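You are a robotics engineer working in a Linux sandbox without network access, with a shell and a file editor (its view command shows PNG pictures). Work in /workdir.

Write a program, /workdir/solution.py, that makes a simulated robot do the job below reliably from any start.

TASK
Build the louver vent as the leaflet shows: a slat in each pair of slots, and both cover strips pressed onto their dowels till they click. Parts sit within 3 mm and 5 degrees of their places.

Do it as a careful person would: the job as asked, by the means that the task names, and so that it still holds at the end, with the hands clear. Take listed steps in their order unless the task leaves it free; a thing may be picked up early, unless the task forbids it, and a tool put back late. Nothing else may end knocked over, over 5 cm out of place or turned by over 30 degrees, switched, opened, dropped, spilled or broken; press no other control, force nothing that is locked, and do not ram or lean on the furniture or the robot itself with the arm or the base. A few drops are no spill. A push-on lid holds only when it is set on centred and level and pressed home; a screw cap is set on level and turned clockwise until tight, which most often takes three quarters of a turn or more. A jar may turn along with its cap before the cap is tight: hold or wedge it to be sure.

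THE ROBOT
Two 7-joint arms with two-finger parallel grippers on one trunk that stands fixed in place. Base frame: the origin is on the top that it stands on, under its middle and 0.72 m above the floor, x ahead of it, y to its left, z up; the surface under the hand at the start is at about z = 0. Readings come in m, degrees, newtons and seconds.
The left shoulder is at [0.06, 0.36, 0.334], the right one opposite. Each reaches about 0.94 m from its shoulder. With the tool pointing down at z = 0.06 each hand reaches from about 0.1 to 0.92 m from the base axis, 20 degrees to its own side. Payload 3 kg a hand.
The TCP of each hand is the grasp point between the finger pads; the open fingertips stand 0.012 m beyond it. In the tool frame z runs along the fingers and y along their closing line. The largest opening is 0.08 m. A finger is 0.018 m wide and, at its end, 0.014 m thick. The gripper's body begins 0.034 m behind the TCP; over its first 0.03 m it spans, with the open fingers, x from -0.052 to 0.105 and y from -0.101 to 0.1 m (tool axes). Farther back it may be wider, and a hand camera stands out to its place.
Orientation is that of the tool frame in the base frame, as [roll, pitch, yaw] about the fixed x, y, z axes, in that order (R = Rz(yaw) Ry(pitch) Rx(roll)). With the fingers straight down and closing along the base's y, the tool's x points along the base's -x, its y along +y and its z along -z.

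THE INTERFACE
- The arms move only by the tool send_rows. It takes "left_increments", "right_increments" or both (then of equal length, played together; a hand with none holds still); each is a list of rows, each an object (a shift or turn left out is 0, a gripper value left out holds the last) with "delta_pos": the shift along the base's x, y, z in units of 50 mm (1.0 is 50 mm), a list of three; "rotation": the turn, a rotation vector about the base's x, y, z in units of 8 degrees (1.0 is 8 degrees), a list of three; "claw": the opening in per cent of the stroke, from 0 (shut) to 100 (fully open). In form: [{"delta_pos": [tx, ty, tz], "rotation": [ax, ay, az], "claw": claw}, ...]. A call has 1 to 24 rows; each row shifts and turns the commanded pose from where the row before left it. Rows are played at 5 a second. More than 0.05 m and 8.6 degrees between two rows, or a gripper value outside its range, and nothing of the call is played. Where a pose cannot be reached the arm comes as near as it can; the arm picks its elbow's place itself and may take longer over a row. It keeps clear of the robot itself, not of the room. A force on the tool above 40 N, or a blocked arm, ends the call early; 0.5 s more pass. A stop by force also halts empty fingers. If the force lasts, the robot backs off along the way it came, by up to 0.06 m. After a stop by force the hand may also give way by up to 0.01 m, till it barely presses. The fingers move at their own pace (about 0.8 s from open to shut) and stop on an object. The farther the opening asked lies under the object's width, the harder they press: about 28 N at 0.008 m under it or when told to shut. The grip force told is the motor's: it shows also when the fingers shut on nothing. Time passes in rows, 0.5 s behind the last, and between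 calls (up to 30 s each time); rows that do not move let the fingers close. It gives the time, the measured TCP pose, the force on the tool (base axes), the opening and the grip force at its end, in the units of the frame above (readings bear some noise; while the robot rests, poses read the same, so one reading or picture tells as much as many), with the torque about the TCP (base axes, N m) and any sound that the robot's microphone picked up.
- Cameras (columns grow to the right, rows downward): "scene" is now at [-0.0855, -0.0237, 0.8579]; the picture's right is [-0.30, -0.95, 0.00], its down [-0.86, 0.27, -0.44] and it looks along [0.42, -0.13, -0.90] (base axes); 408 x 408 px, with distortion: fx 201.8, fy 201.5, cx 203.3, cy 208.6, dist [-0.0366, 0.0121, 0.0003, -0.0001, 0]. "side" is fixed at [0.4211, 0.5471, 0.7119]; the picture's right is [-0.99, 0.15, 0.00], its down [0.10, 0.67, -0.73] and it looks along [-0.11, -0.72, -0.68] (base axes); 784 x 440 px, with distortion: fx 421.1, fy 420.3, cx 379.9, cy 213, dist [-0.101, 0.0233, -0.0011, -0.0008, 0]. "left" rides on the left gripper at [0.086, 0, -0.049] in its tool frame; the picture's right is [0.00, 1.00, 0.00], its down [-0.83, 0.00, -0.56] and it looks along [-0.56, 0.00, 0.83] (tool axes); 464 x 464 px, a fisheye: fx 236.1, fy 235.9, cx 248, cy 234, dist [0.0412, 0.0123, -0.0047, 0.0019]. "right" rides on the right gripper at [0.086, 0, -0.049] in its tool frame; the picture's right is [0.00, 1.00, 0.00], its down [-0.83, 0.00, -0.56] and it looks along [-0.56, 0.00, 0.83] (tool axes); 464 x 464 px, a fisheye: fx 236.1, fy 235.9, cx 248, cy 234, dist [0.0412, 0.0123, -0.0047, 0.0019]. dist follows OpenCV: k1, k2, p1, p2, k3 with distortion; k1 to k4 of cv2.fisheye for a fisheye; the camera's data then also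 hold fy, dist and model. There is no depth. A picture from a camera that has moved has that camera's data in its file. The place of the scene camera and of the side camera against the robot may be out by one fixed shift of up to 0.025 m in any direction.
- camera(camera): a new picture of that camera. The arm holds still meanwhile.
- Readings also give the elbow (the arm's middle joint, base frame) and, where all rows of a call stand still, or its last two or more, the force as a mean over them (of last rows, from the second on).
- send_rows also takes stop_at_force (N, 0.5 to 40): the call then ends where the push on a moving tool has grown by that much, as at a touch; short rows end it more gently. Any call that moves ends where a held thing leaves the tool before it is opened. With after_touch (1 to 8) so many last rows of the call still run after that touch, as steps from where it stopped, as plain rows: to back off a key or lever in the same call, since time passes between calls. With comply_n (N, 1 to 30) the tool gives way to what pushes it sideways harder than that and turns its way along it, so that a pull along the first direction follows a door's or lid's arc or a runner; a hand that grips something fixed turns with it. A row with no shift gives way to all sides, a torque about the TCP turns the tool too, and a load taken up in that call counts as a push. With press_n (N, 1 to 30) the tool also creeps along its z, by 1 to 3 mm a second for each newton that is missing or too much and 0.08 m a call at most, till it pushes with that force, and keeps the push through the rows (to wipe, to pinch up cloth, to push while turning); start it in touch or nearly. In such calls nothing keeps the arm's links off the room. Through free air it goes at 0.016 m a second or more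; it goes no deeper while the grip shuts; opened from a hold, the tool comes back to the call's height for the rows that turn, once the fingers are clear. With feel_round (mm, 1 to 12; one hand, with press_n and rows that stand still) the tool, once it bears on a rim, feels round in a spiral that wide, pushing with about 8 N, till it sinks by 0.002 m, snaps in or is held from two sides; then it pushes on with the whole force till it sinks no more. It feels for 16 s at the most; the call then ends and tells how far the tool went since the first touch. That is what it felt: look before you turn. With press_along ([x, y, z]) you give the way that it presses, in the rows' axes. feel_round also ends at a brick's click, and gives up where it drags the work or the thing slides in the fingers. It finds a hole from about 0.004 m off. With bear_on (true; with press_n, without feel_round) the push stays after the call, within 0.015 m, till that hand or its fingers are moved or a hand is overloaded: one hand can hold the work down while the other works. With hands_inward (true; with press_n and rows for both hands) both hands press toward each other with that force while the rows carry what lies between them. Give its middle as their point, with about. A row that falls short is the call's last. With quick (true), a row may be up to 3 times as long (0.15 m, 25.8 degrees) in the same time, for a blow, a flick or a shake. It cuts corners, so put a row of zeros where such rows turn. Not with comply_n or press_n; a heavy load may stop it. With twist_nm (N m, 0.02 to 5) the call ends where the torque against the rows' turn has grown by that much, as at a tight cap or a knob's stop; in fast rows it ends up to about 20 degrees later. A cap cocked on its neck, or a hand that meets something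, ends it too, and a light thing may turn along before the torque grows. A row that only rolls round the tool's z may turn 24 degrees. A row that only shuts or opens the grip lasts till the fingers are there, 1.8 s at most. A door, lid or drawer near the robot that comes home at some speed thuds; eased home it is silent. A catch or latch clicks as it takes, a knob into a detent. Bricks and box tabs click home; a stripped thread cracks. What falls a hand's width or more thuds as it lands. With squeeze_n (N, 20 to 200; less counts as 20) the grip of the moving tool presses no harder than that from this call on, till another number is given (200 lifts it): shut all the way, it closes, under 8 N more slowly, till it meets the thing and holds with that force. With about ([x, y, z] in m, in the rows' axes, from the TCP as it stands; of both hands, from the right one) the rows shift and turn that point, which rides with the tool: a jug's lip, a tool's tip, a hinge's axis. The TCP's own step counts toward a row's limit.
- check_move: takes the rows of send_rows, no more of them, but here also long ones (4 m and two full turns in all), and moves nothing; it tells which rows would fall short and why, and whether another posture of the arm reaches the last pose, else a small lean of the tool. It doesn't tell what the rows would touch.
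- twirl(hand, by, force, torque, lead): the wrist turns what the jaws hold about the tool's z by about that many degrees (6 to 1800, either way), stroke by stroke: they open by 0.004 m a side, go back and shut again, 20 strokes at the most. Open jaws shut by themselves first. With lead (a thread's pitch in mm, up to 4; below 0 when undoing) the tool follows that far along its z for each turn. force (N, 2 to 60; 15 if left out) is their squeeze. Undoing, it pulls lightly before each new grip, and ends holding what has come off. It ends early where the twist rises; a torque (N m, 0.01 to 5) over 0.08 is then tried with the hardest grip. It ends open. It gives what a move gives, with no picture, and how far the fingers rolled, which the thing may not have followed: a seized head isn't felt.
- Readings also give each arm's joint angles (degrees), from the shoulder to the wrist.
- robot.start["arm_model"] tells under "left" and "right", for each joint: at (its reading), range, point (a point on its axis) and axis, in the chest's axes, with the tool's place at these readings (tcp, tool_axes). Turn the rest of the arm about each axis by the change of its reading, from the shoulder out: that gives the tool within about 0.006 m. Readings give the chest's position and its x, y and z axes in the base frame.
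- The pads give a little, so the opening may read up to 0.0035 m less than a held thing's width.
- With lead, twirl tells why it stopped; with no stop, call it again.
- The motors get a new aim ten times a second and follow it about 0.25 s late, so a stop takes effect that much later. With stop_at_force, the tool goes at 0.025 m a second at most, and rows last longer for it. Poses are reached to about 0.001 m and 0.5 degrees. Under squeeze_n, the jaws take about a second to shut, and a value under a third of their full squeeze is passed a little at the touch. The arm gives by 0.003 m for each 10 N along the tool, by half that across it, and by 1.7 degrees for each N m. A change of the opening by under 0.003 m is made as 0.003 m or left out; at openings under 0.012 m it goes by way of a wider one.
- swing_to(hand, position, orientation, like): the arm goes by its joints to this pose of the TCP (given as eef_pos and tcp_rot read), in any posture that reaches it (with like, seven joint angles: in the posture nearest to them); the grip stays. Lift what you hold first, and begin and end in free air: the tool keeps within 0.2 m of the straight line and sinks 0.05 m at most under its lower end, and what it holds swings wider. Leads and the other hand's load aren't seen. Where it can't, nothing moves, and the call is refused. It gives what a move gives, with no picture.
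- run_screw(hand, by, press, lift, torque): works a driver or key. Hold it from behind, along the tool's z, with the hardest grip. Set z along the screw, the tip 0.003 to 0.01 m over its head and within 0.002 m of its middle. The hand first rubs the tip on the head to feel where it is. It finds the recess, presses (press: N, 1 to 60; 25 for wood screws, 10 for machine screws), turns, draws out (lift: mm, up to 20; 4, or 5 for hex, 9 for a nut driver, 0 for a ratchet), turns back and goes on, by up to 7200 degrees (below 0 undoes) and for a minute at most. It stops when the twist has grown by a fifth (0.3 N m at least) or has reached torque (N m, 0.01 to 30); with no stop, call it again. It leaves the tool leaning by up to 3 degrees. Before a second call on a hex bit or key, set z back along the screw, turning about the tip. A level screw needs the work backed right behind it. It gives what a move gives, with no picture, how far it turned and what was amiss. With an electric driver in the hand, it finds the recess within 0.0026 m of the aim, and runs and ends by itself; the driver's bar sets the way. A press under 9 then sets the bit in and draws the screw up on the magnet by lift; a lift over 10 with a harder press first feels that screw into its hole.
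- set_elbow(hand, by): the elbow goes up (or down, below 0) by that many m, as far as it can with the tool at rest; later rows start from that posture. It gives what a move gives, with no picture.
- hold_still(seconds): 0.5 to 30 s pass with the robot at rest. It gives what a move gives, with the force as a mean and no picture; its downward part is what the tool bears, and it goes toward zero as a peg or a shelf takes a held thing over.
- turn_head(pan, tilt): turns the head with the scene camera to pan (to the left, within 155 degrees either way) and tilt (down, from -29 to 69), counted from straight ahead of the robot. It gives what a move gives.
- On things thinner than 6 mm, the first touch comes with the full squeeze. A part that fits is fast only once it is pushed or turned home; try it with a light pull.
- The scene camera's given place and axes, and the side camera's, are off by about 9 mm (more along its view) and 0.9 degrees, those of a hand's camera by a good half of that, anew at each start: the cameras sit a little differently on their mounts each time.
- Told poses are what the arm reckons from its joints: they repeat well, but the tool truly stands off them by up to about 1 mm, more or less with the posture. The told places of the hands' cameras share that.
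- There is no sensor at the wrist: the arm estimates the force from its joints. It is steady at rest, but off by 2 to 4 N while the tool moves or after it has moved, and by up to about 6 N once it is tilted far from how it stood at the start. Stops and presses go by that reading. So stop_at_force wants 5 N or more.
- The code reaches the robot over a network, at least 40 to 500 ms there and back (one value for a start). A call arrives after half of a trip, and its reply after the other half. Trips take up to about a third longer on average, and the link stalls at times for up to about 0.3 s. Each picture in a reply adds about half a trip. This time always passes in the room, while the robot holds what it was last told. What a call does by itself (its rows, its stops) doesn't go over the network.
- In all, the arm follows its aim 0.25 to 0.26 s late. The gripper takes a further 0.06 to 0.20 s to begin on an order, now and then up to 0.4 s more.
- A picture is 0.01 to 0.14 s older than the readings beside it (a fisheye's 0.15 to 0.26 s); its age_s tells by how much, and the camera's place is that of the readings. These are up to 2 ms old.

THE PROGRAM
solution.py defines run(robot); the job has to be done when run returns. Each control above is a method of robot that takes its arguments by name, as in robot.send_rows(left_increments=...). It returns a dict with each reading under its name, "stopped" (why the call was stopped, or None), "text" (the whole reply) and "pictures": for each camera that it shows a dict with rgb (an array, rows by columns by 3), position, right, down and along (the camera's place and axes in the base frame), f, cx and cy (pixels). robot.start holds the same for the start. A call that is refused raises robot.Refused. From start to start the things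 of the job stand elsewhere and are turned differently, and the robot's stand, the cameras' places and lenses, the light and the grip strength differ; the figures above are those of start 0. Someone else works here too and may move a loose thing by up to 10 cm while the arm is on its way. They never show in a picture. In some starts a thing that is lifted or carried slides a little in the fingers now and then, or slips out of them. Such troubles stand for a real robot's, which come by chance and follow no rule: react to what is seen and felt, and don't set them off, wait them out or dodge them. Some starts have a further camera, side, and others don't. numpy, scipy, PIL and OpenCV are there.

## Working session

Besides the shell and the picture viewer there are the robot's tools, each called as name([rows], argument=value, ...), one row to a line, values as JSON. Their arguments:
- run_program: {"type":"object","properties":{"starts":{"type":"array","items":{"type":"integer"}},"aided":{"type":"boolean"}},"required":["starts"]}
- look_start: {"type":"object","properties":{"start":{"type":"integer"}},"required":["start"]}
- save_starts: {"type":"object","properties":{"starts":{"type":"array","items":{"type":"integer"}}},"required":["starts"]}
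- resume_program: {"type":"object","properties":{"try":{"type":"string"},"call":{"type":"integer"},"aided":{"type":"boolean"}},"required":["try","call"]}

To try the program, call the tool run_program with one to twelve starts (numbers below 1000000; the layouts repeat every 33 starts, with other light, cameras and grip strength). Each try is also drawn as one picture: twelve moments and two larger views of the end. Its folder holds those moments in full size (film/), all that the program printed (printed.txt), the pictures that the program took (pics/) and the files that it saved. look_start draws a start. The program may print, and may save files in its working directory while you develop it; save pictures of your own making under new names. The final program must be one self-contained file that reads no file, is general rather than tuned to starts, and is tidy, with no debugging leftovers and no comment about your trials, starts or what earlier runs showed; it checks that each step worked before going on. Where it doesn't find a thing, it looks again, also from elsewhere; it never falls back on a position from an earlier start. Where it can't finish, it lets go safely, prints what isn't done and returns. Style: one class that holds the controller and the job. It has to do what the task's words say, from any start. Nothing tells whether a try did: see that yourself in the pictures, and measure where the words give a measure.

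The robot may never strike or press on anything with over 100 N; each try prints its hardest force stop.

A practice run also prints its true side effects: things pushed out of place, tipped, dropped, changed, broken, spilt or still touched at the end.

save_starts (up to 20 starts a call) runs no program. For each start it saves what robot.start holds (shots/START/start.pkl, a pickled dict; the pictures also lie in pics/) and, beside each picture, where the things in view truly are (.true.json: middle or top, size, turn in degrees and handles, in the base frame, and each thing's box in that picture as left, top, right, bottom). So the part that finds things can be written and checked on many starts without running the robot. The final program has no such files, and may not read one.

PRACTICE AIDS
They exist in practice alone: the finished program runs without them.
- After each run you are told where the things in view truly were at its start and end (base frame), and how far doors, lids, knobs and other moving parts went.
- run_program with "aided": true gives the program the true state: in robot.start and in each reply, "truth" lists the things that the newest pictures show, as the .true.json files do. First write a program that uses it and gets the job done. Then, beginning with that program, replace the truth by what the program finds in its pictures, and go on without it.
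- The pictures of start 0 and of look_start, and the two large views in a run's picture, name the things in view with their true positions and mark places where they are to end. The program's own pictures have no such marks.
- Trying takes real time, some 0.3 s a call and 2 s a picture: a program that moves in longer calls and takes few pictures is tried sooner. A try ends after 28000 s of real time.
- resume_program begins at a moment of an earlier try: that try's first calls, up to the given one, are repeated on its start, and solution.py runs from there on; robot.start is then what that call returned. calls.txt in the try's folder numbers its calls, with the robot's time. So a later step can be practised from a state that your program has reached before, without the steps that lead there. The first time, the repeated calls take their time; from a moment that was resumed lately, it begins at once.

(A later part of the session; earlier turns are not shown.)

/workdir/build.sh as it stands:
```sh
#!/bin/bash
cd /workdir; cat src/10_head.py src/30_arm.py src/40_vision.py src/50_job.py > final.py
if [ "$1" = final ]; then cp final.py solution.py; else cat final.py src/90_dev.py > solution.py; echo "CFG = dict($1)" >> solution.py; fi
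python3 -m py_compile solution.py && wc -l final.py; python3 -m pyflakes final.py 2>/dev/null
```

```bash
cd /workdir && sed -n 1,330p src/50_job.py
```

```text
    # ---------------------------------------------------------------- knowing the bench

    def survey(self):
        """Pictures of the whole bench from both raised hands."""
        for hand in HANDS * 2:
            self.park(hand)
        return [self.look(hand) for hand in HANDS]

    def second_look(self, hand):
        """A picture of the bench from over its middle."""
        self.travel(hand, shift(0.36, self.arm[hand].shoulder[1] / 4, 0.42) @ DOWN @ turn("y", 20))
        return self.look(hand)

    def find_frame(self, views):
        for hand in (None, *HANDS):
            if hand:
                views = [self.second_look(hand)]
            for _, place in self.search(views, (0.35, 0, 0.025), 0.5, 0.005, range(0, 180, 4), self.frame_score, 0.45, (0.3, 0.2)):
                self.frame = at_height(place, 0)
                return
        raise GiveUp("the frame was not found")

    def calibrate(self, hand):
        """Measures the frame, and how the camera sits on the hand, from several sides."""
        ahead = shift(*self.frame[:3, 3]) @ turn("z", heading(self.away()))
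        side, views = np.sign(self.arm[hand].shoulder[1]), []
        for x, y, z, yaw, roll in ((0, 0, 0.24, 0, 0), (0, 0.05, 0.14, -40, 0), (0, -0.05, 0.14, 40, 0), (0, 0.07, 0.125, 0, -25)):
            pose = ahead @ shift(x, side * y, z) @ turn("z", side * yaw) @ turn("x", side * roll) @ DOWN @ turn("y", 10)
            if self.strain(hand, pose) < math.inf and self.travel(hand, pose):
                views.append(self.look(hand))
        angles = heading(self.frame[:, 0]) + np.arange(-6, 7)
        found = views and self.search(views[:1], carry(self.frame, (0, 0, 0.025)), 0.05, 0.002, angles, self.frame_score, 0.3, (0.3, 0.2))
        if not found:
            return
        edges = self.frame_edges()
        starts = [at_height(found[0][1], z) @ turn("z", flip) for flip in (0, 180) for z in (-0.012, -0.006, 0, 0.006, 0.012)]
        fit = max((self.fit(views[:1], edges, LIGHT, start, (0.004, 0.004, 0.004, 0.7, 0.7, 1)) for start in starts), key=lambda f: f.met)
        self.mount[hand] = inv(views[0].tool) @ raised(self.camera(views[0]), -fit.pose[2, 3])
        for doubt in (0.003, 0.001):
            level = shift(*fit.pose[:2, 3]) @ turn("z", heading(fit.pose[:, 0]))
            fit = self.fit(views, edges, LIGHT, level, (doubt, doubt, 0.0001, 0.02, 0.02, 100 * doubt), (doubt, 170 * doubt))
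            self.mount[hand] = self.mount[hand] @ fit.mount
        if fit.met > 0.6:
            self.frame = self.frames[hand] = fit.pose

    def outline_bench(self, views):
        size, cell, centre = 201, 0.01, np.array([0.35, 0.0, 0.0])
        red = (self.overhead(views, centre, size, cell)[..., 0] > 0.6).astype(np.uint8)
        patches = cv2.findContours(cv2.morphologyEx(red, cv2.MORPH_OPEN, np.ones((3, 3))), cv2.RETR_EXTERNAL, cv2.CHAIN_APPROX_NONE)[0]
        points = np.concatenate([patch for patch in patches if cv2.contourArea(patch) > 100])
        self.bench = ((cv2.convexHull(points) - (size - 1) / 2) * cell + centre[:2]).astype(np.float32)

    def on_bench(self, pose):
        """Whether a place is on the bench, and neither on the frame nor on the leaflet behind it."""
        x, y = (pose[:3, 3] - self.frame[:3, 3]) @ np.column_stack([self.frame[:3, 0], self.away()])
        taken = abs(x) < 0.2 and abs(y) < 0.13 or abs(x) < 0.35 and y > 0.14
        return not taken and cv2.pointPolygonTest(self.bench, tuple(pose[:2, 3]), True) > 0.02

    def list_slats(self, views):
        stands = self.search(views, (0.35, 0, 0.035), 0.7, 0.008, range(0, 180, 15), self.stand_score, 0.15, (0.14, 0.14))
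        self.slats = []
        for stand in [stand for _, stand in stands if self.on_bench(stand)][:2]:
            centre = at_height(stand, SLAT_TOP)[:3, 3]
            for _, place in self.search(views, centre, 0.15, 0.0015, range(0, 180, 3), self.slat_score, 0.42, (0.13, 0.025)):
                if self.on_bench(place) and all(apart(place, known)[0] > 0.025 for known in self.slats):
                    self.slats.append(place @ DOWN)
        self.grooves = self.grooves or list(self.slats)

    def list_strips(self, views):
        found = self.search(views, (0.3, 0, STRIP[2]), 0.7, 0.004, range(0, 180, 2), self.strip_score, 0.7, (0.3, 0.024))
        self.strips = [place @ DOWN for _, place in found if self.on_bench(place)][:2 - len(self.covers)]

    def search_again(self, parts, lister):
        """Lists parts anew if none is known, from the raised hands and then from over the middle."""
        for hand in (None, *HANDS):
            if not parts():
                lister([self.second_look(hand)] if hand else self.survey())
        return bool(parts())

    def obstacles(self, centre, spared=None):
        """Points of the bench and of all that is known to stand on it near a centre, but for one part."""
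        top, ahead = raised(self.frame, FRAME_TOP) @ DOWN, shift(*self.frame[:3, 3]) @ turn("z", heading(self.away()))
        (x_out, y_out), (x_in, y_in) = FRAME_OUT, FRAME_IN
        blocks = [(shift(*centre[:2]), (0.3, 0.3, 0)), (ahead @ shift(0.14) @ turn("y", 20), (0, 0.7, 0.28))]
        for s in (-1, 1):
            blocks += [(top @ shift(0, s * (y_in + y_out) / 2), (2 * x_out, y_out - y_in, FRAME_TOP)),
                       (top @ shift(s * (x_in + x_out) / 2), (x_out - x_in, 2 * y_in, FRAME_TOP)),
                       (top @ shift(0, s * (y_out + 0.012), 0.016), (2 * x_out + 0.048, 0.024, 0.02)),
                       (top @ shift(s * (x_out + 0.012), 0, 0.016), (0.024, 2 * y_out, 0.02))]
            blocks += [(top @ shift(x, s * DOWEL_Y, FRAME_TOP - DOWEL_TOP), (0.006, 0.006, 0.011)) for x in (-DOWEL_X, DOWEL_X)]
        blocks += [(self.home(self.frame, slot), SLAT) for slot in range(SLOTS) if slot not in self.empty]
        blocks += [(at_height(groove, 0.024), (0.1, 0.04, 0.024)) for groove in self.grooves]
        blocks += [(slat, SLAT) for slat in self.slats] + [(strip, STRIP) for strip in self.strips + self.covers]
        points = np.concatenate([block(pose, size) for pose, size in blocks if pose is not spared])
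        return points[np.linalg.norm(points - centre, axis=1) < 0.26]

    @staticmethod
    def clearance(tool, size, points):
        """The least gap between the points and the hand, as that comes in along its z and shuts on a part."""
        x, y, z = carry(inv(tool), points).T
        boxes = [(-0.034, 0.034, -1, 0.101, -0.034), (-0.052, 0.105, -1, 0.03, -0.034)]
        boxes += [(-0.009, 0.009, size[1] / 2 + 0.003, OPENING[size] / 2 + thickness, reach)
                  for thickness, reach in ((0.0145, FINGERTIP - 0.002), (0.022, -0.006), (0.029, -0.016))]
        return min(np.max([left - x, x - right, inner - np.abs(y), np.abs(y) - outer, z - reach], axis=0).min()
                   for left, right, inner, outer, reach in boxes)

    # ---------------------------------------------------------------- taking a part

    def choose(self, parts, size, places):
        """The easiest way to bring one of the parts to its place: which hand, and where on the part it grips."""
        options, best = [], SimpleNamespace(cost=math.inf)
        for part, hand, (rank, grip) in itertools.product(parts, self.frames, GRIPS[size]):
            for (extra, place), flip in itertools.product(places(hand, grip, part), (0, 180)):
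                grasp = part @ turn("z", flip) @ inv(grip)
                misses = [apart(pose, grasp) for tried, pose in self.barred if tried == hand]
                distance, rotation = apart(grasp @ grip, place)
                cost = rank + extra + 2 * distance + rotation / 150 + 0.2 * (hand in self.parked)
                cost += 2 * sum(distance < 0.006 and rotation < 5 for distance, rotation in misses)
                options.append(SimpleNamespace(cost=cost, hand=hand, part=part, size=size, grip=grip, grasp=grasp, place=place))
        for option in sorted(options, key=lambda item: item.cost):
            if option.cost >= best.cost:
                break
            for pose in (option.grasp, option.place @ inv(option.grip)):
                if option.cost < best.cost:
                    option.cost += self.strain(option.hand, pose, at_height(pose, max(pose[2, 3], SWING)))
            if option.cost < best.cost and size != SLAT:
                gap = self.clearance(option.grasp, size, self.obstacles(option.part[:3, 3], option.part))
                option.cost += max(0.003 - gap, 0) * 400 if gap > -0.001 else math.inf
            if option.cost < best.cost:
                best = option
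        return best if best.cost < math.inf else None

    def holds(self, hand, size):
        return abs(self.opening(hand) - size[1] + 0.001) < 0.003

    def fetch(self, plan, locate):
        """Goes over the planned part, measures it and takes it; tells whether it is held."""
        hand, size, back = plan.hand, plan.size, -plan.part[:3, 2]
        self.grip(hand, OPENING[size])
        if self.travel(hand, shift(*HOVER[size] * back) @ plan.grasp):
            part = locate(self.look(hand), plan.grasp @ plan.grip)
            if part is None:
                return False
            plan.grasp = part @ inv(plan.grip)
            if self.take(hand, plan.grasp, size, back):
                return True
        self.barred.append((hand, plan.grasp))
        return False

    def take(self, hand, grasp, size, back):
        """Comes down on a part, shuts the fingers and lifts it; lets go again if it is not held."""
        if not self.move(hand, shift(*HOVER[size] * back) @ grasp, shift(*0.025 * back) @ grasp, step=0.02):
            return False
        self.settle(hand, shift(*0.021 * back) @ grasp, 0.001)
        self.move(hand, shift(*-0.021 * back) @ self.aim[hand], step=0.005, stop_at_force=10)
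        if apart(self.tool(hand), grasp)[0] < 0.003:
            self.grip(hand, 0)
            if self.holds(hand, size):
                self.move(hand, shift(*0.02 * back) @ self.aim[hand], step=0.01)
                return True
            self.grip(hand, OPENING[size])
        self.move(hand, shift(*0.03 * back) @ self.aim[hand], step=0.015)
        return False

    def measure_held(self, view, size, grip):
        """How a part sits in the fingers; one that is held off its middle may have swung down."""
        def measure(pose):
            for doubt in ((0.002, 0.0005, 0.003, 0.3, 0.7 + 50 * abs(grip[0, 3]), 0.4), (0.001, 0.0003, 0.002, 0.2, 0.7, 0.2)):
                edges, channel = (self.strip_edges(), LIGHT) if size == STRIP else (self.outline(view, pose, size), BROWN)
                fit = self.fit([view], edges, channel, pose, doubt)
                pose = fit.pose
            return fit

        fit = measure(view.tool @ grip)
        if fit.met < 0.7 and size != SLAT:
            slides = itertools.product((0, 0.005), np.array([0, 6, 12, 20]) * -np.sign(grip[0, 3]))
            fit = max((measure(view.tool @ turn("y", pitch) @ grip @ shift(z=z)) for z, pitch in slides), key=lambda f: f.met)
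        return fit

    def measure_frame(self, view):
        for cover in self.covers:
            self.hide_part(view, cover, STRIP)
        fit = self.fit([view], self.frame_edges(), LIGHT, self.frames[view.hand], (0.0015, 0.0015, 0.001, 0.25, 0.25, 0.3))
        return fit.pose if fit.met > 0.5 else self.frames[view.hand]

    def hide_part(self, view, pose, size):
        cuts = np.linspace(-size[0] / 2, size[0] / 2, 13)
        for ends in zip(cuts, cuts[1:]):
            self.hide(view, carry(pose, list(itertools.product(ends, (-size[1] / 2, size[1] / 2), (0, size[2])))))

    def present(self, plan, stage):
        """Shows the held part at stage(grip) until a picture confirms how it sits in the fingers; gives that picture."""
        for _ in range(4):
            view = self.holds(plan.hand, plan.size) and self.look(plan.hand)
            if not self.holds(plan.hand, plan.size):
                break
            fit, before = self.measure_held(view, plan.size, plan.grip), plan.grip
            if fit.met > 0.35:
                plan.grip = inv(view.tool) @ fit.pose
                distance, rotation = apart(plan.grip, before)
                if distance < 0.006 and rotation < 3:
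                    self.hide_part(view, fit.pose, plan.size)
                    return view
            self.move(plan.hand, stage(plan.grip) @ shift(0, *self.chance.uniform(-0.003, 0, 2)) @ inv(plan.grip), step=0.01)
        return None

    def give_up_part(self, plan):
        """Lays a part that is still held back where it came from, and notes where to look for it."""
        if self.opening(plan.hand) > 0.003:
            grasp = plan.grasp
            if self.bring(plan.hand, raised(grasp, 0.03)):
                self.move(plan.hand, grasp, step=0.005, stop_at_force=8)
            self.grip(plan.hand, OPENING[plan.size])
        self.lost = (self.tool(plan.hand) @ plan.grip)[:3, 3]

    # ---------------------------------------------------------------- a part that has got away

    def look_round(self, centre):
        """Pictures of a place from above and from three sides."""
        ahead, views = shift(*centre[:2]) @ turn("z", heading(self.away())), []
        beyond = max((centre - self.frame[:3, 3]) @ self.away(), 0)
        poses = [ahead @ shift(0.06 - beyond + x, y, z) @ DOWN @ turn("y", 20)
                 for x, y, z in ((0, 0, 0.22), (0, 0.11, 0.17), (-0.11, 0, 0.17), (0, -0.11, 0.17))]
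        hand = min(self.frames, key=lambda h: sum(min(self.strain(h, pose), 3) for pose in poses) + (h in self.parked))
        for pose in poses:
            if self.strain(hand, pose) < math.inf and self.travel(hand, pose):
                views.append(self.look(hand))
        return views

    def slot_of(self, flat):
        """The slot that a slat at this pose sits in, or None."""
        for slot in range(SLOTS):
            local = inv(self.home(self.frame, slot) @ shift(z=SLAT[2] / 2)) @ flat @ shift(z=FLAT[2] / 2)
            if (np.abs(local[:3, 3]) < (0.006, 0.004, 0.009)).all() and abs(local[1, 2]) > 0.95 and abs(local[0, 0]) > 0.99:
                return slot
        return None

    def find_stray(self, size, centre):
        """The pose of a slat or strip that lies astray near a centre, or None."""
        views, score = self.look_round(centre), functools.partial(self.lying_score, size)
        if len(views) < 2:
            return None
        seeds = [place @ DOWN for z in (0.008, 0.028, 0.048)
                 for _, place in self.search(views[:1], (*centre[:2], z), 0.17, 0.002, range(0, 180, 3), score, 0.1, (0.85 * size[0], 0.008))[:5]]
        if size == FLAT:
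            seeds += [self.home(self.frame, slot) @ shift(0, SLAT[1] / 2, SLAT[2] / 2) @ turn("x", 90) for slot in self.empty]
        for likeness, pose in sorted((self.climb(views, size, seed) for seed in seeds), key=lambda item: -item[0]):
            placed = self.slot_of(pose) not in (None, *self.empty) if size == FLAT else any(apart(pose, c)[0] < 0.02 for c in self.covers)
            if likeness > 0.25 and not placed:
                return pose
        return None

    def locate_stray(self, size, view, expected):
        fit = self.fit([view], self.outline(view, expected, size), BROWN if size == FLAT else LIGHT, expected, (0.001, 0.001, 0.0002, 0.1, 0.1, 0.5))
        return fit.pose if fit.met > 0.4 else expected

    def meetings(self, giver, grip, _):
        """Where a hand can offer a slat that it holds by the edges, with one edge toward the other hand."""
        lean = turn("x", -45 * np.sign(self.arm[giver].shoulder[1]))
        return [(0, shift(0.32, 0, 0.16) @ lean @ turn("z", flip) @ DOWN) for flip in (0, 180)]

    def hand_over(self, plan):
        """Passes a slat that is held by its edges to the other hand, which takes it by its faces; gives the new plan."""
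        giver, taker = plan.hand, self.other(plan.hand)
        if not self.bring(giver, plan.place @ inv(plan.grip)) or not self.present(plan, lambda _: plan.place):
            return None
        flat = self.tool(giver) @ plan.grip @ shift(z=FLAT[2] / 2)
        along, down = -np.sign(plan.grip[0, 3]) * flat[:3, 0], -np.sign(flat[2, 1]) * flat[:3, 1]
        slat, grip = rigid([along, np.cross(down, along), down], flat[:3, 3] - SLAT[2] / 2 * down), GRIPS[SLAT][3][1]
        grasp = slat @ inv(grip)
        self.grip(taker, OPENING[SLAT])
        if self.swing(taker, shift(*-0.12 * down) @ grasp) and self.move(taker, shift(*-0.03 * down) @ grasp):
            if self.move(taker, grasp, step=0.005, stop_at_force=8):
                self.grip(taker, 0)
        if self.holds(taker, SLAT):
            self.grip(giver, 0.056)
            self.move(giver, self.aim[giver] @ shift(z=-0.03), self.aim[giver] @ shift(z=-0.12))
            places = [(cost + self.strain(taker, place @ inv(grip)), place) for cost, place in self.slat_places(taker, grip, None)]
            groove = next(groove for groove in self.grooves if all(apart(groove, slat)[0] > 0.02 for slat in self.slats))
            return SimpleNamespace(hand=taker, size=SLAT, grip=grip, grasp=groove @ inv(grip), place=min(places, key=lambda item: item[0])[1])
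        self.grip(taker, OPENING[SLAT])
        self.move(taker, shift(*-0.1 * down) @ self.aim[taker])
        return None

    def recover_slat(self):
        """Picks up the slat that got away; gives the plan for it, or None."""
        flat = self.find_stray(FLAT, self.lost)
        self.lost = None
        if flat is None:
            self.slats = []
            return None
        if self.slot_of(flat) is not None:
            self.empty.remove(self.slot_of(flat))
            return None
        self.lost = flat[:3, 3]
        plan = self.choose([flat], FLAT, self.meetings)
        if plan is None or not self.fetch(plan, functools.partial(self.locate_stray, FLAT)):
            return None
        self.lost = None
        passed = self.hand_over(plan)
        if passed is None:
            self.give_up_part(plan)
        return passed

    # ---------------------------------------------------------------- the slats

    @staticmethod
    def home(frame, slot):
        return frame @ shift(HOME_X - slot * SLOT_PITCH, 0, HOME_Z) @ turn("y", 45) @ turn("z", 90) @ DOWN @ shift(z=-SLAT[2] / 2)

    def mouth(self, frame, tilt, side):
        """A slat that leans by tilt, with its lower edge just inside the mouths of the next pair of slots."""
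        edge = frame @ shift(FIRST_MOUTH - self.empty[0] * SLOT_PITCH - 0.0039, 0, FRAME_TOP - 0.0047)
        return edge @ turn("y", tilt) @ turn("z", 90 * side) @ DOWN @ shift(z=-SLAT[2])

    def lean(self, grip, side, taken=None):
        """The most that a slat can lean at its slots before the hand's body nears the frame or a standing slat."""
        tops = [carry(slat, np.linspace((-0.08, 0, 0), (0.08, 0, 0), 9)) for slat in self.slats if slat is not taken]
        for tilt in range(32, 14, -1):
            tool = self.mouth(self.frame, tilt, side) @ inv(grip)
            x, y, z = carry(inv(tool), np.reshape(tops, (-1, 3))).T
            struck = ((np.abs(x - 0.025) < 0.085) & (np.abs(y) < 0.106) & (z < -0.028)).any()
            if carry(tool, BODY_POINTS)[:, 2].min() > FRAME_TOP + 0.003 and not struck:
                break
        return tilt

    def slat_places(self, _, grip, slat):
        tilts = {side: self.lean(grip, side, slat) for side in (-1, 1)}
        return [(max(30 - tilt, 0) / 8, self.mouth(self.frame, tilt, side)) for side, tilt in tilts.items()]
```

```bash
cd /workdir && sed -n 331,700p src/50_job.py; cat src/90_dev.py; cat dev.py; cat ev.py; cat show.py
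```

```text
    def locate_slat(self, view, expected):
        """The standing slat at an expected place, measured; if it is not there, the list of slats is dropped."""
        angles = heading(expected[:, 0]) + np.arange(-9, 10, 1.5)
        for _, place in self.search([view], expected[:3, 3], 0.02, 0.001, angles, self.slat_score, 0.6, (0.13, 0.025)):
            pose = place @ turn("x", 180)
            fit = self.fit([view], self.outline(view, pose, SLAT), WOOD, pose, (0.002, 0.001, 0.0002, 0.05, 0.05, 1))
            if fit.met > 0.35:
                return shift(*fit.pose[:2, 3], SLAT_TOP) @ turn("z", heading(fit.pose[:, 0])) @ turn("x", 180)
        self.slats = []
        return None

    def fetch_slat(self):
        """Takes a slat from a stand; gives the plan for it, or None."""
        if not self.search_again(lambda: self.slats, self.list_slats):
            raise GiveUp("no further slat was found")
        plan = self.choose(self.slats, SLAT, self.slat_places)
        if plan is None:
            self.slats = []
        elif self.fetch(plan, self.locate_slat):
            self.slats = [slat for slat in self.slats if slat is not plan.part]
            return plan
        return None

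    def slat_stage(self, hand, side, grip):
        """Where a slat is looked at: above its slots, with its near end in front of the plain top of the rail."""
        eye = carry(inv(grip), self.mount[hand][:3, 3])
        behind = max(eye[0] + (SLAT[0] / 2 - eye[0]) * (SLAT[2] + 0.02 - eye[2]) / (z - eye[2]) for z in (0, SLAT[2]))
        mouth = self.mouth(self.frame, self.lean(grip, side), side)
        return shift(*-0.012 * self.frame[:3, 0]) @ mouth @ shift(np.clip(behind, 0.075, 0.096) - behind, 0, -0.027)

    def insert_slat(self, plan):
        """Sets the held slat's edge into the mouths and lets it slide home; tells whether it was let go there."""
        hand, side = plan.hand, np.sign(plan.place[:3, 0] @ -self.frame[:3, 1])
        stage = functools.partial(self.slat_stage, hand, side)
        goal = stage(plan.grip) @ inv(plan.grip)
        origin, end = (carry(inv(self.frame), pose[:3, 3])[0] for pose in (self.aim[hand], goal))
        entry = shift(*(math.copysign(0.21, origin) - end) * self.frame[:3, 0]) @ goal
        path = [entry, goal] if abs(origin) > 0.21 and self.strain(hand, entry) < math.inf else [goal]
        if not self.bring(hand, *path):
            return False
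        for _ in range(4):
            view = self.present(plan, stage)
            if view is None:
                break
            mouth = self.mouth(self.measure_frame(view), self.lean(plan.grip, side), side)
            self.settle(hand, mouth @ shift(z=-0.012) @ inv(plan.grip))
            inward, above = mouth[:3, 2], self.aim[hand]
            if self.holds(hand, SLAT) and self.move(hand, shift(*0.014 * inward) @ above, step=0.004) and self.entered(plan):
                self.grip(hand, 0.012)
                self.send(hand, [{}])
                self.move(hand, shift(*-0.01 * inward) @ above, step=0.01)
                return True
            self.move(hand, shift(*-0.01 * inward) @ above, stage(plan.grip) @ inv(plan.grip), step=0.01)
        return False

    def entered(self, plan):
        """Whether both ends went in: a slat with one end on a rail has been turned in the fingers."""
        view = self.look(plan.hand)
        held = view.tool @ plan.grip
        edges = self.outline(view, held, SLAT)
        fit = self.fit([view], edges[edges[:, 2, 0] >= 0], BROWN, held, (0.0001, 0.0003, 0.001, 0.2, 3, 0.2))
        return True

    def slat_height(self, view, slot):
        """How far up its slots a slat stands, or None if they hold none."""
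        home, lifts = self.home(self.measure_frame(view), slot), np.arange(-0.001, 0.009, 0.00025)
        face = self.project(view, carry(home, np.linspace((-0.055, 0.003, 0.016), (0.055, 0.003, 0.016), 20)))[None]
        if np.mean(self.sample(view.red, face) > 0.5) > 0.2:
            return None
        poses = np.array([home @ shift(z=-lift) for lift in lifts])
        edges = np.array(self.edge((-0.06, -0.003, CHAMFER), (0.06, -0.003, CHAMFER), 30, (0, 1, 0)))
        halves = self.contrast(view, poses, edges, 1.2).reshape(len(lifts), 2, -1).mean(axis=2)
        return lifts[halves.argmax(axis=0)].max() if halves.max(axis=0).min() > 0.25 else None

    def slat_is_home(self, hand):
        """Looks down on the newest slat, and pushes it along its slots if it has stopped short."""
        slot, tilted = self.empty[0], self.aim[hand]
        over = shift(*-0.04 * self.frame[:3, 0]) @ at_height(tilted, SWING)
        for _ in range(3):
            self.move(hand, raised(self.aim[hand], 0.02), over)
            height = self.slat_height(self.look(hand), slot)
            if height is None or height < 0.0015:
                break
            top = self.home(self.frames[hand], slot)
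            push = rigid([tilted[:3, 0] * (1, 1, 0), tilted[:3, 1] * (1, 1, 0), (0, 0, -1)], (*top[:2, 3], FRAME_TOP + FINGERTIP))
            self.grip(hand, 0)
            if self.strain(hand, push) < math.inf and self.move(hand, raised(push, 0.04), shift(*-0.014 * top[:3, 2]) @ push):
                self.move(hand, push, step=0.003, stop_at_force=10)
        if height is None:
            self.lost = self.home(self.frame, slot)[:3, 3]
        return height is not None

    def build_slats(self):
        for _ in range(SLOTS + 20):
            plan = self.fetch_slat() if self.lost is None else self.recover_slat()
            if plan and not self.insert_slat(plan):
                self.give_up_part(plan)
            elif plan and self.slat_is_home(plan.hand):
                self.empty.pop(0)
            if not self.empty:
                return
        raise GiveUp("a slat would not go in")

    # ---------------------------------------------------------------- the cover strips

    @staticmethod
    def seat(frame, rail, flip):
        return frame @ shift(0, rail * DOWEL_Y, FRAME_TOP + STRIP[2]) @ turn("z", flip) @ DOWN

    def locate_strip(self, view, expected):
        """The strip on the bench at an expected place, measured; if it is not there, the list of strips is dropped."""
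        angles = heading(expected[:, 0]) + np.arange(-6, 7)
        for _, place in self.search([view], expected[:3, 3], 0.025, 0.002, angles, self.strip_score, 0.3, (0.3, 0.024)):
            fit = self.fit([view], self.strip_edges(), LIGHT, place @ turn("x", 180), (0.004, 0.002, 0.0005, 0.1, 0.1, 1))
            if fit.met > 0.6:
                return shift(*fit.pose[:2, 3], STRIP[2]) @ turn("z", heading(fit.pose[:, 0])) @ turn("x", 180)
        self.strips = []
        return None

    def fetch_strip(self, rail):
        """Takes a strip, first of all one that got away; gives the plan for it, or None."""
        stray = None if self.lost is None else self.find_stray(STRIP, self.lost)
        self.lost = None if stray is None else stray[:3, 3]
        if stray is None and not self.search_again(lambda: self.strips, self.list_strips):
            raise GiveUp("no further cover strip was found")
        parts, locate = (self.strips, self.locate_strip) if stray is None else ([stray], functools.partial(self.locate_stray, STRIP))
        plan = self.choose(parts, STRIP, lambda *_: [(0, self.seat(self.frame, rail, flip)) for flip in (0, 180)])
        if plan is None:
            self.strips = []
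        elif self.fetch(plan, locate):
            self.strips, self.lost = [strip for strip in self.strips if strip is not plan.part], None
            return plan
        return None

    def set_strip(self, plan, rail):
        """Lowers the held strip over both dowels and lets it go; gives its seat, or None."""
        hand, flip = plan.hand, 180 * (plan.place[:3, 0] @ self.frame[:3, 0] > 0)
        stage = shift(*-0.035 * rail * self.frame[:3, 1]) @ raised(plan.place, 0.022)
        for _ in range(5):
            view = self.bring(hand, stage @ inv(plan.grip)) and self.present(plan, lambda _: stage)
            if not view:
                break
            seat = self.seat(self.measure_frame(view), rail, flip)
            tool = seat @ inv(plan.grip)
            self.move(hand, raised(tool, 0.022), step=0.015)
            self.settle(hand, raised(tool, 0.015), 0.0003)
            above = self.aim[hand]
            if self.holds(hand, STRIP):
                self.move(hand, raised(above, -0.0155), step=0.003, stop_at_force=12)
            if self.holds(hand, STRIP) and self.tool(hand)[2, 3] < tool[2, 3] + 0.003:
                self.grip(hand, 0.034)
                self.move(hand, raised(above, 0.01), step=0.01)
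                return seat
            self.move(hand, raised(above, 0.01), step=0.005)
        return None

    def press_strip(self, hand, seat):
        """Presses a strip down with shut fingertips until it clicks."""
        self.grip(hand, 0)
        self.heard = ""
        for along in (0, 0.1, -0.1):
            touch = seat @ shift(along, 0, -FINGERTIP)
            self.move(hand, raised(touch, 0.012), raised(touch, 0.004), step=0.02)
            self.send(hand, [{}] * 10, press_n=29)
            self.aim[hand] = self.tool(hand)
            self.move(hand, raised(touch, 0.012), step=0.01)
            if "snap" in self.heard or "click" in self.heard:
                return True
        self.lost = seat[:3, 3]
        return False

    def build_strips(self):
        far = round(self.away() @ self.frame[:3, 1])
        for rail in (far, -far):
            for _ in range(8):
                plan = self.fetch_strip(rail)
                seat = plan and self.set_strip(plan, rail)
                if plan and seat is None:
                    self.give_up_part(plan)
                elif plan and self.press_strip(plan.hand, seat):
                    self.covers.append(seat)
                    break
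            else:
                raise GiveUp("a cover strip would not go on")

    # ---------------------------------------------------------------- the job

    def run(self):
        try:
            views = self.survey()
            self.find_frame(views)
            for hand in HANDS:
                self.calibrate(hand)
            if not self.frames:
                raise GiveUp("the frame could not be measured")
            self.outline_bench(views)
            self.list_slats(views)
            self.list_strips(views)
            self.build_slats()
            self.build_strips()
        except GiveUp as reason:
            print(f"Not finished, {reason}: {len(self.empty)} slats and {2 - len(self.covers)} cover strips are not in place.")
        for hand in HANDS:
            self.park(hand)


def run(robot):
    LouverJob(robot).run()


# ======================= DEV ONLY =======================
def run(robot):
    import pickle, traceback, sys, random
    log, events, trail, flags = [], [], [], []
    rnd = random.Random(str(robot.start['pictures']['left']['rgb'][::50, ::50].sum()) + str(CFG.get('seed')))
    class Dev(LouverJob):
        fuse = None; drops = 0; offset = 0
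        def look(self, hand):
            self.send(hand, [{}])
            r = self.robot.camera(camera=hand)
            tag = sys._getframe(1).f_code.co_name
            tag = sys._getframe(2).f_code.co_name if tag == '<listcomp>' else tag
            log.append(dict(tag=tag, hand=hand, pic=r['pictures'][hand], tool=self.tool(hand), truth=r.get('truth'), opening=self.opening(hand),
                            state={k: v for k, v in self.state.items() if k not in ('pictures', 'truth', 'arm_model')}, mount=self.mount[hand].copy(),
                            frame=self.frames.get(hand), fits=[],
                            world={k: list(getattr(self, k)) for k in ('empty', 'slats', 'strips', 'grooves', 'covers')}, lost=self.lost))
            events.append(f"{self.state['clock']:.1f} look#{len(log)-1} {tag} {hand}")
            return self.develop(hand, r['pictures'][hand], self.tool(hand), self.opening(hand))
        def fit(self, views, edges, channel, pose, doubt, mount_doubt=(0, 0)):
            f = super().fit(views, edges, channel, pose, doubt, mount_doubt)
            log[-1]['fits'].append((edges.astype(np.float32), pose, f.pose, f.met))
            d = inv(pose) @ f.pose
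            if len(log[-1]['fits']) < 4: events.append(f"      fit n={len(edges)} met={f.met:.2f} {np.round(d[:3,3]*1e3,1)} {np.round(Rotation.from_matrix(d[:3,:3]).as_rotvec(degrees=True),1)}")
            return f
        def note(self, r):
            super().note(r)
            fr = sys._getframe(1); names = []
            while fr and len(names) < 4:
                if fr.f_code.co_name not in ('send', 'note', 'wrapped') and fr.f_code.co_name not in names: names.append(fr.f_code.co_name)
                fr = fr.f_back
            extra = [l[:200] for l in r['text'].split('\n') if l.startswith(('heard', 'stopped')) or 'short' in l or 'out of reach' in l]
            h = self.last
            events.append(f"{r['clock']:.1f} {'<'.join(names[:3])} {h[0]} {np.round(np.array(r[h+'_eef_pos'])*1e3,1).tolist()} {r[h+'_tcp_rot']} F={r[h+'_contact_force']} o={r[h+'_opening']} q={np.round(r[h+'_joint angles']).astype(int).tolist()} {extra or ''}")
            if 'left the tool' in str(r['stopped']): flag('SLIP')
            if 'passed its limit' in str(r['stopped']): flag('HIT ' + '<'.join(names[:3]))
            if r.get('truth'): trail.append((r['clock'], r['truth']))
        def send(self, hand, rows, **o):
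            self.last = hand
            if self.fuse is not None and any('delta_pos' in r for r in rows):
                if len(rows) > self.fuse:
                    rows = [dict(r) for r in rows[:self.fuse + 3]]; rows[self.fuse]['claw'] = (self.opening(hand) + 0.02) / 0.0008
                    self.fuse = None; self.drops += 1
                    super().send(hand, rows, **o); events.append('!! forced drop')
                    super().send(hand, [{}, {}, {'claw': 0}]); self.state['stopped'] = 'forced'
                    return
                self.fuse -= len(rows)
            super().send(hand, rows, **o)
        def swing(self, hand, pose):
            self.last = hand; ok = super().swing(hand, pose)
            if not ok: flag(f"swing failed {hand} {np.round(pose[:3,3],3)}")
            return ok
        def insert_slat(self, plan):
            fresh = hasattr(plan, 'part')
            if fresh and rnd.random() < CFG.get('slat', 0): self.fuse = rnd.randrange(0, CFG.get('span', 22))
            self.offset = rnd.choice((-0.004, 0.004)) if rnd.random() < CFG.get('miss', 0) else 0
            try: return super().insert_slat(plan)
            finally: self.fuse = None
        def measure_frame(self, view):
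            f = super().measure_frame(view); off, self.offset = self.offset, 0
            if off: events.append(f'!! forced miss {off}')
            return f @ shift(y=off)
        def set_strip(self, plan, rail):
            if rnd.random() < CFG.get('strip', 0): self.fuse = rnd.randrange(0, 20)
            try: return super().set_strip(plan, rail)
            finally: self.fuse = None
        def climb(self, views, size, pose):
            r = super().climb(views, size, pose); log[-1].setdefault('climbs', []).append((pose, *r)); return r
        def find_stray(self, size, centre):
            p = super().find_stray(size, centre); log[-1]['stray'] = (size, centre, p)
            flag(f"stray#{len(log)-1}" + (' none' if p is None else ''), p is None); return p
    def flag(text, show=True):
        events.append('!! ' + text)
        if show: flags.append(f"{job.state['clock']:.0f}s {text}")
    def watch(name, bad):
        f = getattr(Dev, name)
        def wrapped(self, *a, **k):
            r = f(self, *a, **k)
            if bad(r): flag(name + ' x')
            return r
        setattr(Dev, name, wrapped)
    for name in ('take', 'entered', 'slat_is_home', 'press_strip', 'travel'): watch(name, lambda r: not r)
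    for name in ('locate_slat', 'locate_strip', 'choose', 'hand_over'): watch(name, lambda r: r is None)
    job = Dev(robot)
    if CFG.get('skip'):
        job.empty = []; job.build_slats = lambda: None
    try: job.run()
    except Exception: traceback.print_exc(file=sys.stdout)
    if log: log[0]['start'] = robot.start; log[0]['trail'] = trail
    pickle.dump(log, open('log.pkl', 'wb')); open('events.txt', 'w').write('\n'.join(events) + '\n')
    print('empty', job.empty, 'covers', len(job.covers), 'forced', job.drops, '; '.join(flags[:8]))
import importlib.util,sys,glob,time,os
from show import *
np.set_printoptions(suppress=True,linewidth=200,precision=2)
src=''.join(open(f'/workdir/src/{n}.py').read() for n in ('10_head','30_arm','40_vision','50_job'))
exec(compile(src,'sol','exec'))
def job(L):
    j=LouverJob(SimpleNamespace(start=L[0]['start']))
    j.mount={h:j.read_mount(h) for h in HANDS}; j.arm={h:j.read_arm(h) for h in HANDS}
    j.views=[j.develop(e['hand'],e['pic'],e['tool'],e['opening']) for e in L[:2]]
    return j
def V(j,e): return j.develop(e['hand'],e['pic'],e['tool'],e['opening'])
RUNS=['010_start0']+[f'012_start{s}' for s in (28,7,16,1,3,4,5)]
def truth(e,name): return [t for t in e['truth'] if t['name']==name]
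def g8(x,lo=0,hi=1): return np.clip((x-lo)/(hi-lo)*255,0,255).astype(np.uint8)
light=lambda v:v.light
brown=lambda v:v.brown
def six(T): return np.r_[T[:3,3]*1e3,Rotation.from_matrix(T[:3,:3]).as_rotvec(degrees=True)]
def calib(j,L,verbose=False,n=4):
    f=j.search(j.views,(0.35,0,0.025),0.5,0.005,range(0,180,4),j.frame_score,0.1,(0.3,0.2))[0][1]
    E=j.frame_edges(); j.frames={}
    t=[t for t in L[0]['start']['truth'] if t['name']=='louver frame'][0]; j.true=shift(*t['centre'][:2])@turn('z',t['yaw'])
    for h in HANDS:
        vs=[V(j,e) for e in L if e['tag']=='cal' and e['hand']==h][:n]
        c=at_height(j.search(vs[:1],f[:3,3],0.04,0.002,heading(f[:,0])+np.arange(-5,6),j.frame_score,0.1,(0.3,0.2))[0][1],0)
        r=[j.fit(vs[:1],E,light,c@turn('z',a)@shift(z=z),(.004,.004,.005,.7,.7,1.0)) for a in (0,180) for z in (-.009,0,.009)]
        b=max(r,key=lambda x:x.met)
        flat=shift(*b.pose[:2,3])@turn('z',heading(b.pose[:,0]))
        m0=j.mount[h]; j.mount[h]=inv(vs[0].tool)@shift(z=-b.pose[2,3])@j.camera(vs[0])
        r2=j.fit(vs,E,light,flat,(.003,.003,.0001,.03,.03,.3),(.003,.5))
        j.mount[h]=j.mount[h]@r2.mount; m=inv(m0)@j.mount[h]
        r3=j.fit(vs,E,light,r2.pose,(.001,.001,.0001,.02,.02,.1),(.001,.2))
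        j.mount[h]=j.mount[h]@r3.mount; j.frames[h]=r3.pose
        if verbose: print(' ',h[0],np.round([x.met for x in r+[r2,r3]],2),six(inv(j.true)@r3.pose),six(m@r3.mount),np.abs(six(r3.mount)).max().round(2))
def draw(j,v,items,scale=2,box=None):
    im=cv2.resize((v.rgb*(0.6+0.4*v.clear[...,None])).astype(np.uint8),None,fx=scale,fy=scale,interpolation=cv2.INTER_CUBIC)
    for (E,p),c in zip(items,[(0,255,0),(0,255,255),(255,0,255)]):
        for u,w in (j.project(v,carry(p,E[:,0]))+0.5)*scale-0.5:
            if 0<=u<im.shape[1] and 0<=w<im.shape[0]: cv2.circle(im,(int(round(u)),int(round(w))),1,c,-1)
    return im if box is None else np.ascontiguousarray(im[box[1]*scale:box[3]*scale,box[0]*scale:box[2]*scale])
def job2(L):
    j=job(L)
    for e in L:
        if e['frame'] is not None: j.frames[e['hand']]=j.frame=e['frame']; j.mount[e['hand']]=e['mount']
    j.outline_bench(j.views); return j
def near(p,T):
    if not T: return 999
    return min(np.linalg.norm(np.array(t['centre'][:2])-p[:2,3]) for t in T)*1e3
def held_truth(e,name):
    T=[t for t in e['truth'] if t['name']==name]
    return min(T,key=lambda t:np.linalg.norm(np.array(t['centre'])-e['tool'][:3,3])) if T else None
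def restore(j,e):
    for k,v in e['world'].items(): setattr(j,k,list(v))
def desc(p,size=None):
    size=size or FLAT
    c=carry(p,(0,0,size[2]/2))*1e3
    return f"[{c[0]:.1f},{c[1]:.1f},{c[2]:.1f}] yaw{(heading(p[:,0])+90)%180-90:.1f} pitch{math.degrees(math.asin(p[2,0])):.1f} roll{math.degrees(math.asin(p[2,1])):.1f}"
def tdesc(e,p,name):
    T=[t for t in e['truth'] if t['name']==name]
    t=min(T,key=lambda t:np.linalg.norm(np.array(t['centre'])-p)); return f"{np.round(np.array(t['centre'])*1e3).astype(int).tolist()} yaw{t['yaw']} tilt{t['tilt']} z{np.round(np.array(t['foot_top_z'])*1e3).astype(int).tolist()}"
import sys,re
run=sys.argv[1]; pat=sys.argv[2] if len(sys.argv)>2 else r'!!|stopped'; b=int(sys.argv[3]) if len(sys.argv)>3 else 2; a=int(sys.argv[4]) if len(sys.argv)>4 else 0
L=open(f'/workdir/runs/{run}/events.txt').read().split('\n')
if pat[0]=='@':
    t0,t1=map(float,pat[1:].split('-')); keep=set(); t=0
    for i,l in enumerate(L):
        m=re.match(r'(\d+\.\d)',l)
        if m: t=float(m.group(1))
        if t0<=t<=t1: keep.add(i)
else: keep={k for i,l in enumerate(L) if re.search(pat,l) for k in range(i-b,i+a+1)}
last=-1
for i in sorted(keep):
    if 0<=i<len(L):
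        l=L[i]
        if re.match(r'[\d.]+ look<',l): continue
        l=l.replace('; the commanded pose is now the measured one','').replace('swing<swing','swing').replace(', ',',').replace('.0,',',').replace('.0]',']')
        l=re.sub(r'\s+',' ',l)
        print(('\n' if i>last+2 and last>=0 else '')+l[:230]); last=i
import sys,pickle,cv2,numpy as np
def load(run): return pickle.load(open(f'runs/{run}/log.pkl','rb'))
def tile(ims,cols,scale=1.0,labels=None):
    h=max(i.shape[0] for i in ims); w=max(i.shape[1] for i in ims)
    h2,w2=int(h*scale),int(w*scale)
    rows=(len(ims)+cols-1)//cols
    M=np.zeros((rows*h2,cols*w2,3),np.uint8)
    for k,i in enumerate(ims):
        if i.ndim==2: i=np.dstack([i]*3)
        i=cv2.resize(i,(int(i.shape[1]*scale),int(i.shape[0]*scale)),interpolation=cv2.INTER_CUBIC if scale>1 else cv2.INTER_AREA)
        r,c=divmod(k,cols); M[r*h2:r*h2+i.shape[0],c*w2:c*w2+i.shape[1]]=i
        cv2.putText(M,str(labels[k] if labels else k),(c*w2+3,r*h2+14),0,0.5,(0,255,0),1)
    return M
def out(name,M): cv2.imwrite(f'/workdir/v/{name}.png',M[...,::-1] if M.ndim==3 else M)
if __name__=='__main__':
    L=load(sys.argv[1]); idx=eval(sys.argv[2]); idx=[i for i in idx if i<len(L)]
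    flip=len(sys.argv)>5
    out('a',tile([np.ascontiguousarray(L[i]['pic']['rgb'][::-1,::-1]) if flip else L[i]['pic']['rgb'] for i in idx],int(sys.argv[3]),float(sys.argv[4]),[f"{i} {L[i]['tag']}" for i in idx]))
```

```bash
cd /workdir && ./build.sh && ls runs | tail -5
```

```text
1131 final.py
```

run_program(starts=[13,9,10,23], aided=true)

```text
start 13: the program ran to its end; ended at 725 s after 540 calls; force stops 0; side effects: none; picture: runs/018_start13/film.png
truly, at the start (base frame, m): louver slat middle [0.446, 0.392, 0.031], turned -123.0 degrees; louver slat middle [0.425, 0.358, 0.031], turned -123.0 degrees; louver slat middle [0.403, 0.325, 0.031], turned -123.0 degrees; louver slat middle [0.381, 0.291, 0.031], turned -123.0 degrees; louver slat middle [0.365, -0.302, 0.031], turned -70.0 degrees; louver slat middle [0.379, -0.34, 0.031], turned -70.0 degrees; louver slat middle [0.392, -0.377, 0.031], turned -70.0 degrees; louver slat middle [0.405, -0.415, 0.031], turned -70.0 degrees; louver slat middle [0.419, -0.453, 0.031], turned -70.0 degrees; cover strip middle [0.102, 0.014, 0.006], turned 96.0 degrees; cover strip middle [0.232, 0.147, 0.006], turned -107.0 degrees; leaflet middle [0.693, 0.014, 0.133], turned -93.0 degrees; slat stand middle [0.414, 0.341, 0.012], turned -33.0 degrees; louver frame middle [0.445, -0.03, 0.023], turned -90.0 degrees; slat stand middle [0.392, -0.377, 0.012], turned 20.0 degrees; folding rule middle [0.73, -0.5, 0.017], turned -80.0 degrees
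truly, at the end (base frame, m): louver slat middle [0.445, 0.027, 0.02], turned -90.0 degrees; louver slat middle [0.444, 0.055, 0.02], turned -90.0 degrees; louver slat middle [0.445, -0.001, 0.02], turned -90.0 degrees; louver slat middle [0.445, -0.029, 0.02], turned -90.0 degrees; louver slat middle [0.445, -0.141, 0.02], turned -90.0 degrees; louver slat middle [0.445, -0.113, 0.02], turned -90.0 degrees; louver slat middle [0.445, 0.083, 0.02], turned -90.0 degrees; louver slat middle [0.445, -0.057, 0.02], turned -90.0 degrees; louver slat middle [0.445, -0.085, 0.02], turned -90.0 degrees; cover strip middle [0.362, -0.03, 0.042], turned -90.0 degrees; cover strip middle [0.528, -0.029, 0.042], turned -90.0 degrees
empty [] covers 2 forced 0 364s locate_strip x; 516s SLIP; 569s take x; 601s take x; 634s take x; 658s travel x

start 9: the program ran to its end; ended at 427 s after 372 calls; force stops 0; side effects: none; picture: runs/018_start9/film.png
truly, at the start (base frame, m): louver slat middle [0.335, 0.276, 0.031], turned -103.0 degrees; louver slat middle [0.327, 0.237, 0.031], turned -103.0 degrees; louver slat middle [0.318, 0.198, 0.031], turned -103.0 degrees; louver slat middle [0.309, 0.159, 0.031], turned -103.0 degrees; louver slat middle [0.344, -0.431, 0.031], turned -75.0 degrees; louver slat middle [0.354, -0.47, 0.031], turned -75.0 degrees; louver slat middle [0.364, -0.508, 0.031], turned -75.0 degrees; louver slat middle [0.374, -0.547, 0.031], turned -75.0 degrees; louver slat middle [0.384, -0.586, 0.031], turned -75.0 degrees; cover strip middle [0.113, -0.142, 0.006], turned 96.0 degrees; cover strip middle [0.265, -0.199, 0.006], turned -95.0 degrees; leaflet middle [0.714, -0.11, 0.133], turned -92.0 degrees; slat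 stand middle [0.364, -0.508, 0.012], turned 15.0 degrees; louver frame middle [0.445, -0.13, 0.023], turned -90.0 degrees
truly, at the end (base frame, m): louver slat middle [0.445, -0.129, 0.02], turned -90.0 degrees; louver slat middle [0.445, -0.157, 0.02], turned -90.0 degrees; louver slat middle [0.445, -0.185, 0.02], turned -90.0 degrees; louver slat middle [0.445, -0.213, 0.02], turned -90.0 degrees; louver slat middle [0.445, -0.017, 0.02], turned -90.0 degrees; louver slat middle [0.445, -0.045, 0.02], turned -90.0 degrees; louver slat middle [0.445, -0.073, 0.02], turned -90.0 degrees; louver slat middle [0.445, -0.101, 0.02], turned -90.0 degrees; louver slat middle [0.445, -0.241, 0.02], turned -90.0 degrees; cover strip middle [0.113, -0.142, 0.006], turned 96.0 degrees; cover strip middle [0.265, -0.199, 0.006], turned -95.0 degrees
Not finished, a cover strip would not go on: 0 slats and 2 cover strips are not in place.
empty [] covers 0 forced 0 338s locate_strip x; 350s locate_strip x; 363s locate_strip x; 375s locate_strip x; 387s locate_strip x; 399s locate_strip x; 411s locate_strip x; 424s locate_strip x

start 10: the program ran to its end; ended at 279 s after 241 calls; force stops 0; side effects: none; picture: runs/018_start10/film.png
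truly, at the start (base frame, m): louver slat middle [0.446, 0.251, 0.031], turned -74.0 degrees; louver slat middle [0.456, 0.213, 0.031], turned -74.0 degrees; louver slat middle [0.467, 0.174, 0.031], turned -74.0 degrees; louver slat middle [0.478, 0.136, 0.031], turned -74.0 degrees; louver slat middle [0.505, -0.435, 0.031], turned -115.0 degrees; louver slat middle [0.489, -0.471, 0.031], turned -115.0 degrees; louver slat middle [0.472, -0.508, 0.031], turned -115.0 degrees; louver slat middle [0.455, -0.544, 0.031], turned -115.0 degrees; louver slat middle [0.438, -0.58, 0.031], turned -115.0 degrees; cover strip middle [0.112, -0.136, 0.006], turned -77.0 degrees; cover strip middle [0.223, -0.091, 0.006], turned -86.0 degrees; leaflet middle [0.651, -0.129, 0.133], turned -94.0 degrees; louver frame middle [0.395, -0.13, 0.023], turned -90.0 degrees; slat stand middle [0.462, 0.194, 0.012], turned 16.0 degrees; slat stand middle [0.472, -0.508, 0.012], turned -25.0 degrees
truly, at the end (base frame, m): louver slat middle [0.394, -0.158, 0.02], turned -90.0 degrees; louver slat middle [0.394, -0.186, 0.02], turned -90.0 degrees; louver slat middle [0.395, -0.214, 0.02], turned -90.0 degrees; louver slat middle [0.395, -0.242, 0.02], turned -90.0 degrees; louver slat middle [0.505, -0.435, 0.031], turned -115.0 degrees; louver slat middle [0.489, -0.471, 0.031], turned -115.0 degrees; louver slat middle [0.472, -0.508, 0.031], turned -115.0 degrees; louver slat middle [0.455, -0.544, 0.031], turned -115.0 degrees; louver slat middle [0.438, -0.58, 0.031], turned -115.0 degrees; cover strip middle [0.112, -0.136, 0.006], turned -77.0 degrees; cover strip middle [0.223, -0.091, 0.006], turned -86.0 degrees
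Not finished, a slat would not go in: 5 slats and 2 cover strips are not in place.
empty [4, 5, 6, 7, 8] covers 0 forced 0 186s choose x; 193s choose x; 196s choose x; 200s choose x; 204s choose x; 208s choose x; 212s choose x; 215s choose x

start 23: the program ran to its end; ended at 442 s after 370 calls; force stops 1, the hardest at 40 N; side effects: none; picture: runs/018_start23/film.png
truly, at the start (base frame, m): louver slat middle [0.449, 0.447, 0.031], turned -81.0 degrees; louver slat middle [0.455, 0.408, 0.031], turned -81.0 degrees; louver slat middle [0.461, 0.368, 0.031], turned -81.0 degrees; louver slat middle [0.468, 0.329, 0.031], turned -81.0 degrees; louver slat middle [0.552, -0.279, 0.031], turned -116.0 degrees; louver slat middle [0.535, -0.315, 0.031], turned -116.0 degrees; louver slat middle [0.518, -0.351, 0.031], turned -116.0 degrees; louver slat middle [0.5, -0.387, 0.031], turned -116.0 degrees; louver slat middle [0.483, -0.423, 0.031], turned -116.0 degrees; cover strip middle [0.12, 0.001, 0.006], turned -79.0 degrees; cover strip middle [0.275, 0.091, 0.006], turned -90.0 degrees; leaflet middle [0.701, 0.081, 0.133], turned -83.0 degrees; louver frame middle [0.445, 0.02, 0.023], turned -90.0 degrees; slat stand middle [0.518, -0.351, 0.012], turned -26.0 degrees; slat stand middle [0.458, 0.388, 0.012], turned 9.0 degrees; folding rule middle [0.73, -0.45, 0.017], turned -80.0 degrees
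truly, at the end (base frame, m): louver slat middle [0.445, 0.132, 0.02], turned -90.0 degrees; louver slat middle [0.445, 0.104, 0.02], turned -90.0 degrees; louver slat middle [0.446, 0.076, 0.02], turned -90.0 degrees; louver slat middle [0.446, 0.048, 0.02], turned -90.0 degrees; louver slat middle [0.445, -0.092, 0.02], turned -90.0 degrees; louver slat middle [0.446, -0.064, 0.02], turned -90.0 degrees; louver slat middle [0.445, -0.036, 0.02], turned -90.0 degrees; louver slat middle [0.446, -0.008, 0.02], turned -90.0 degrees; louver slat middle [0.446, 0.02, 0.02], turned -90.0 degrees; cover strip middle [0.362, 0.02, 0.042], turned -90.0 degrees; cover strip middle [0.528, 0.02, 0.042], turned -90.0 degrees
empty [] covers 2 forced 0 334s locate_strip x; 347s locate_strip x; 402s HIT move<press_strip<build_strips
```

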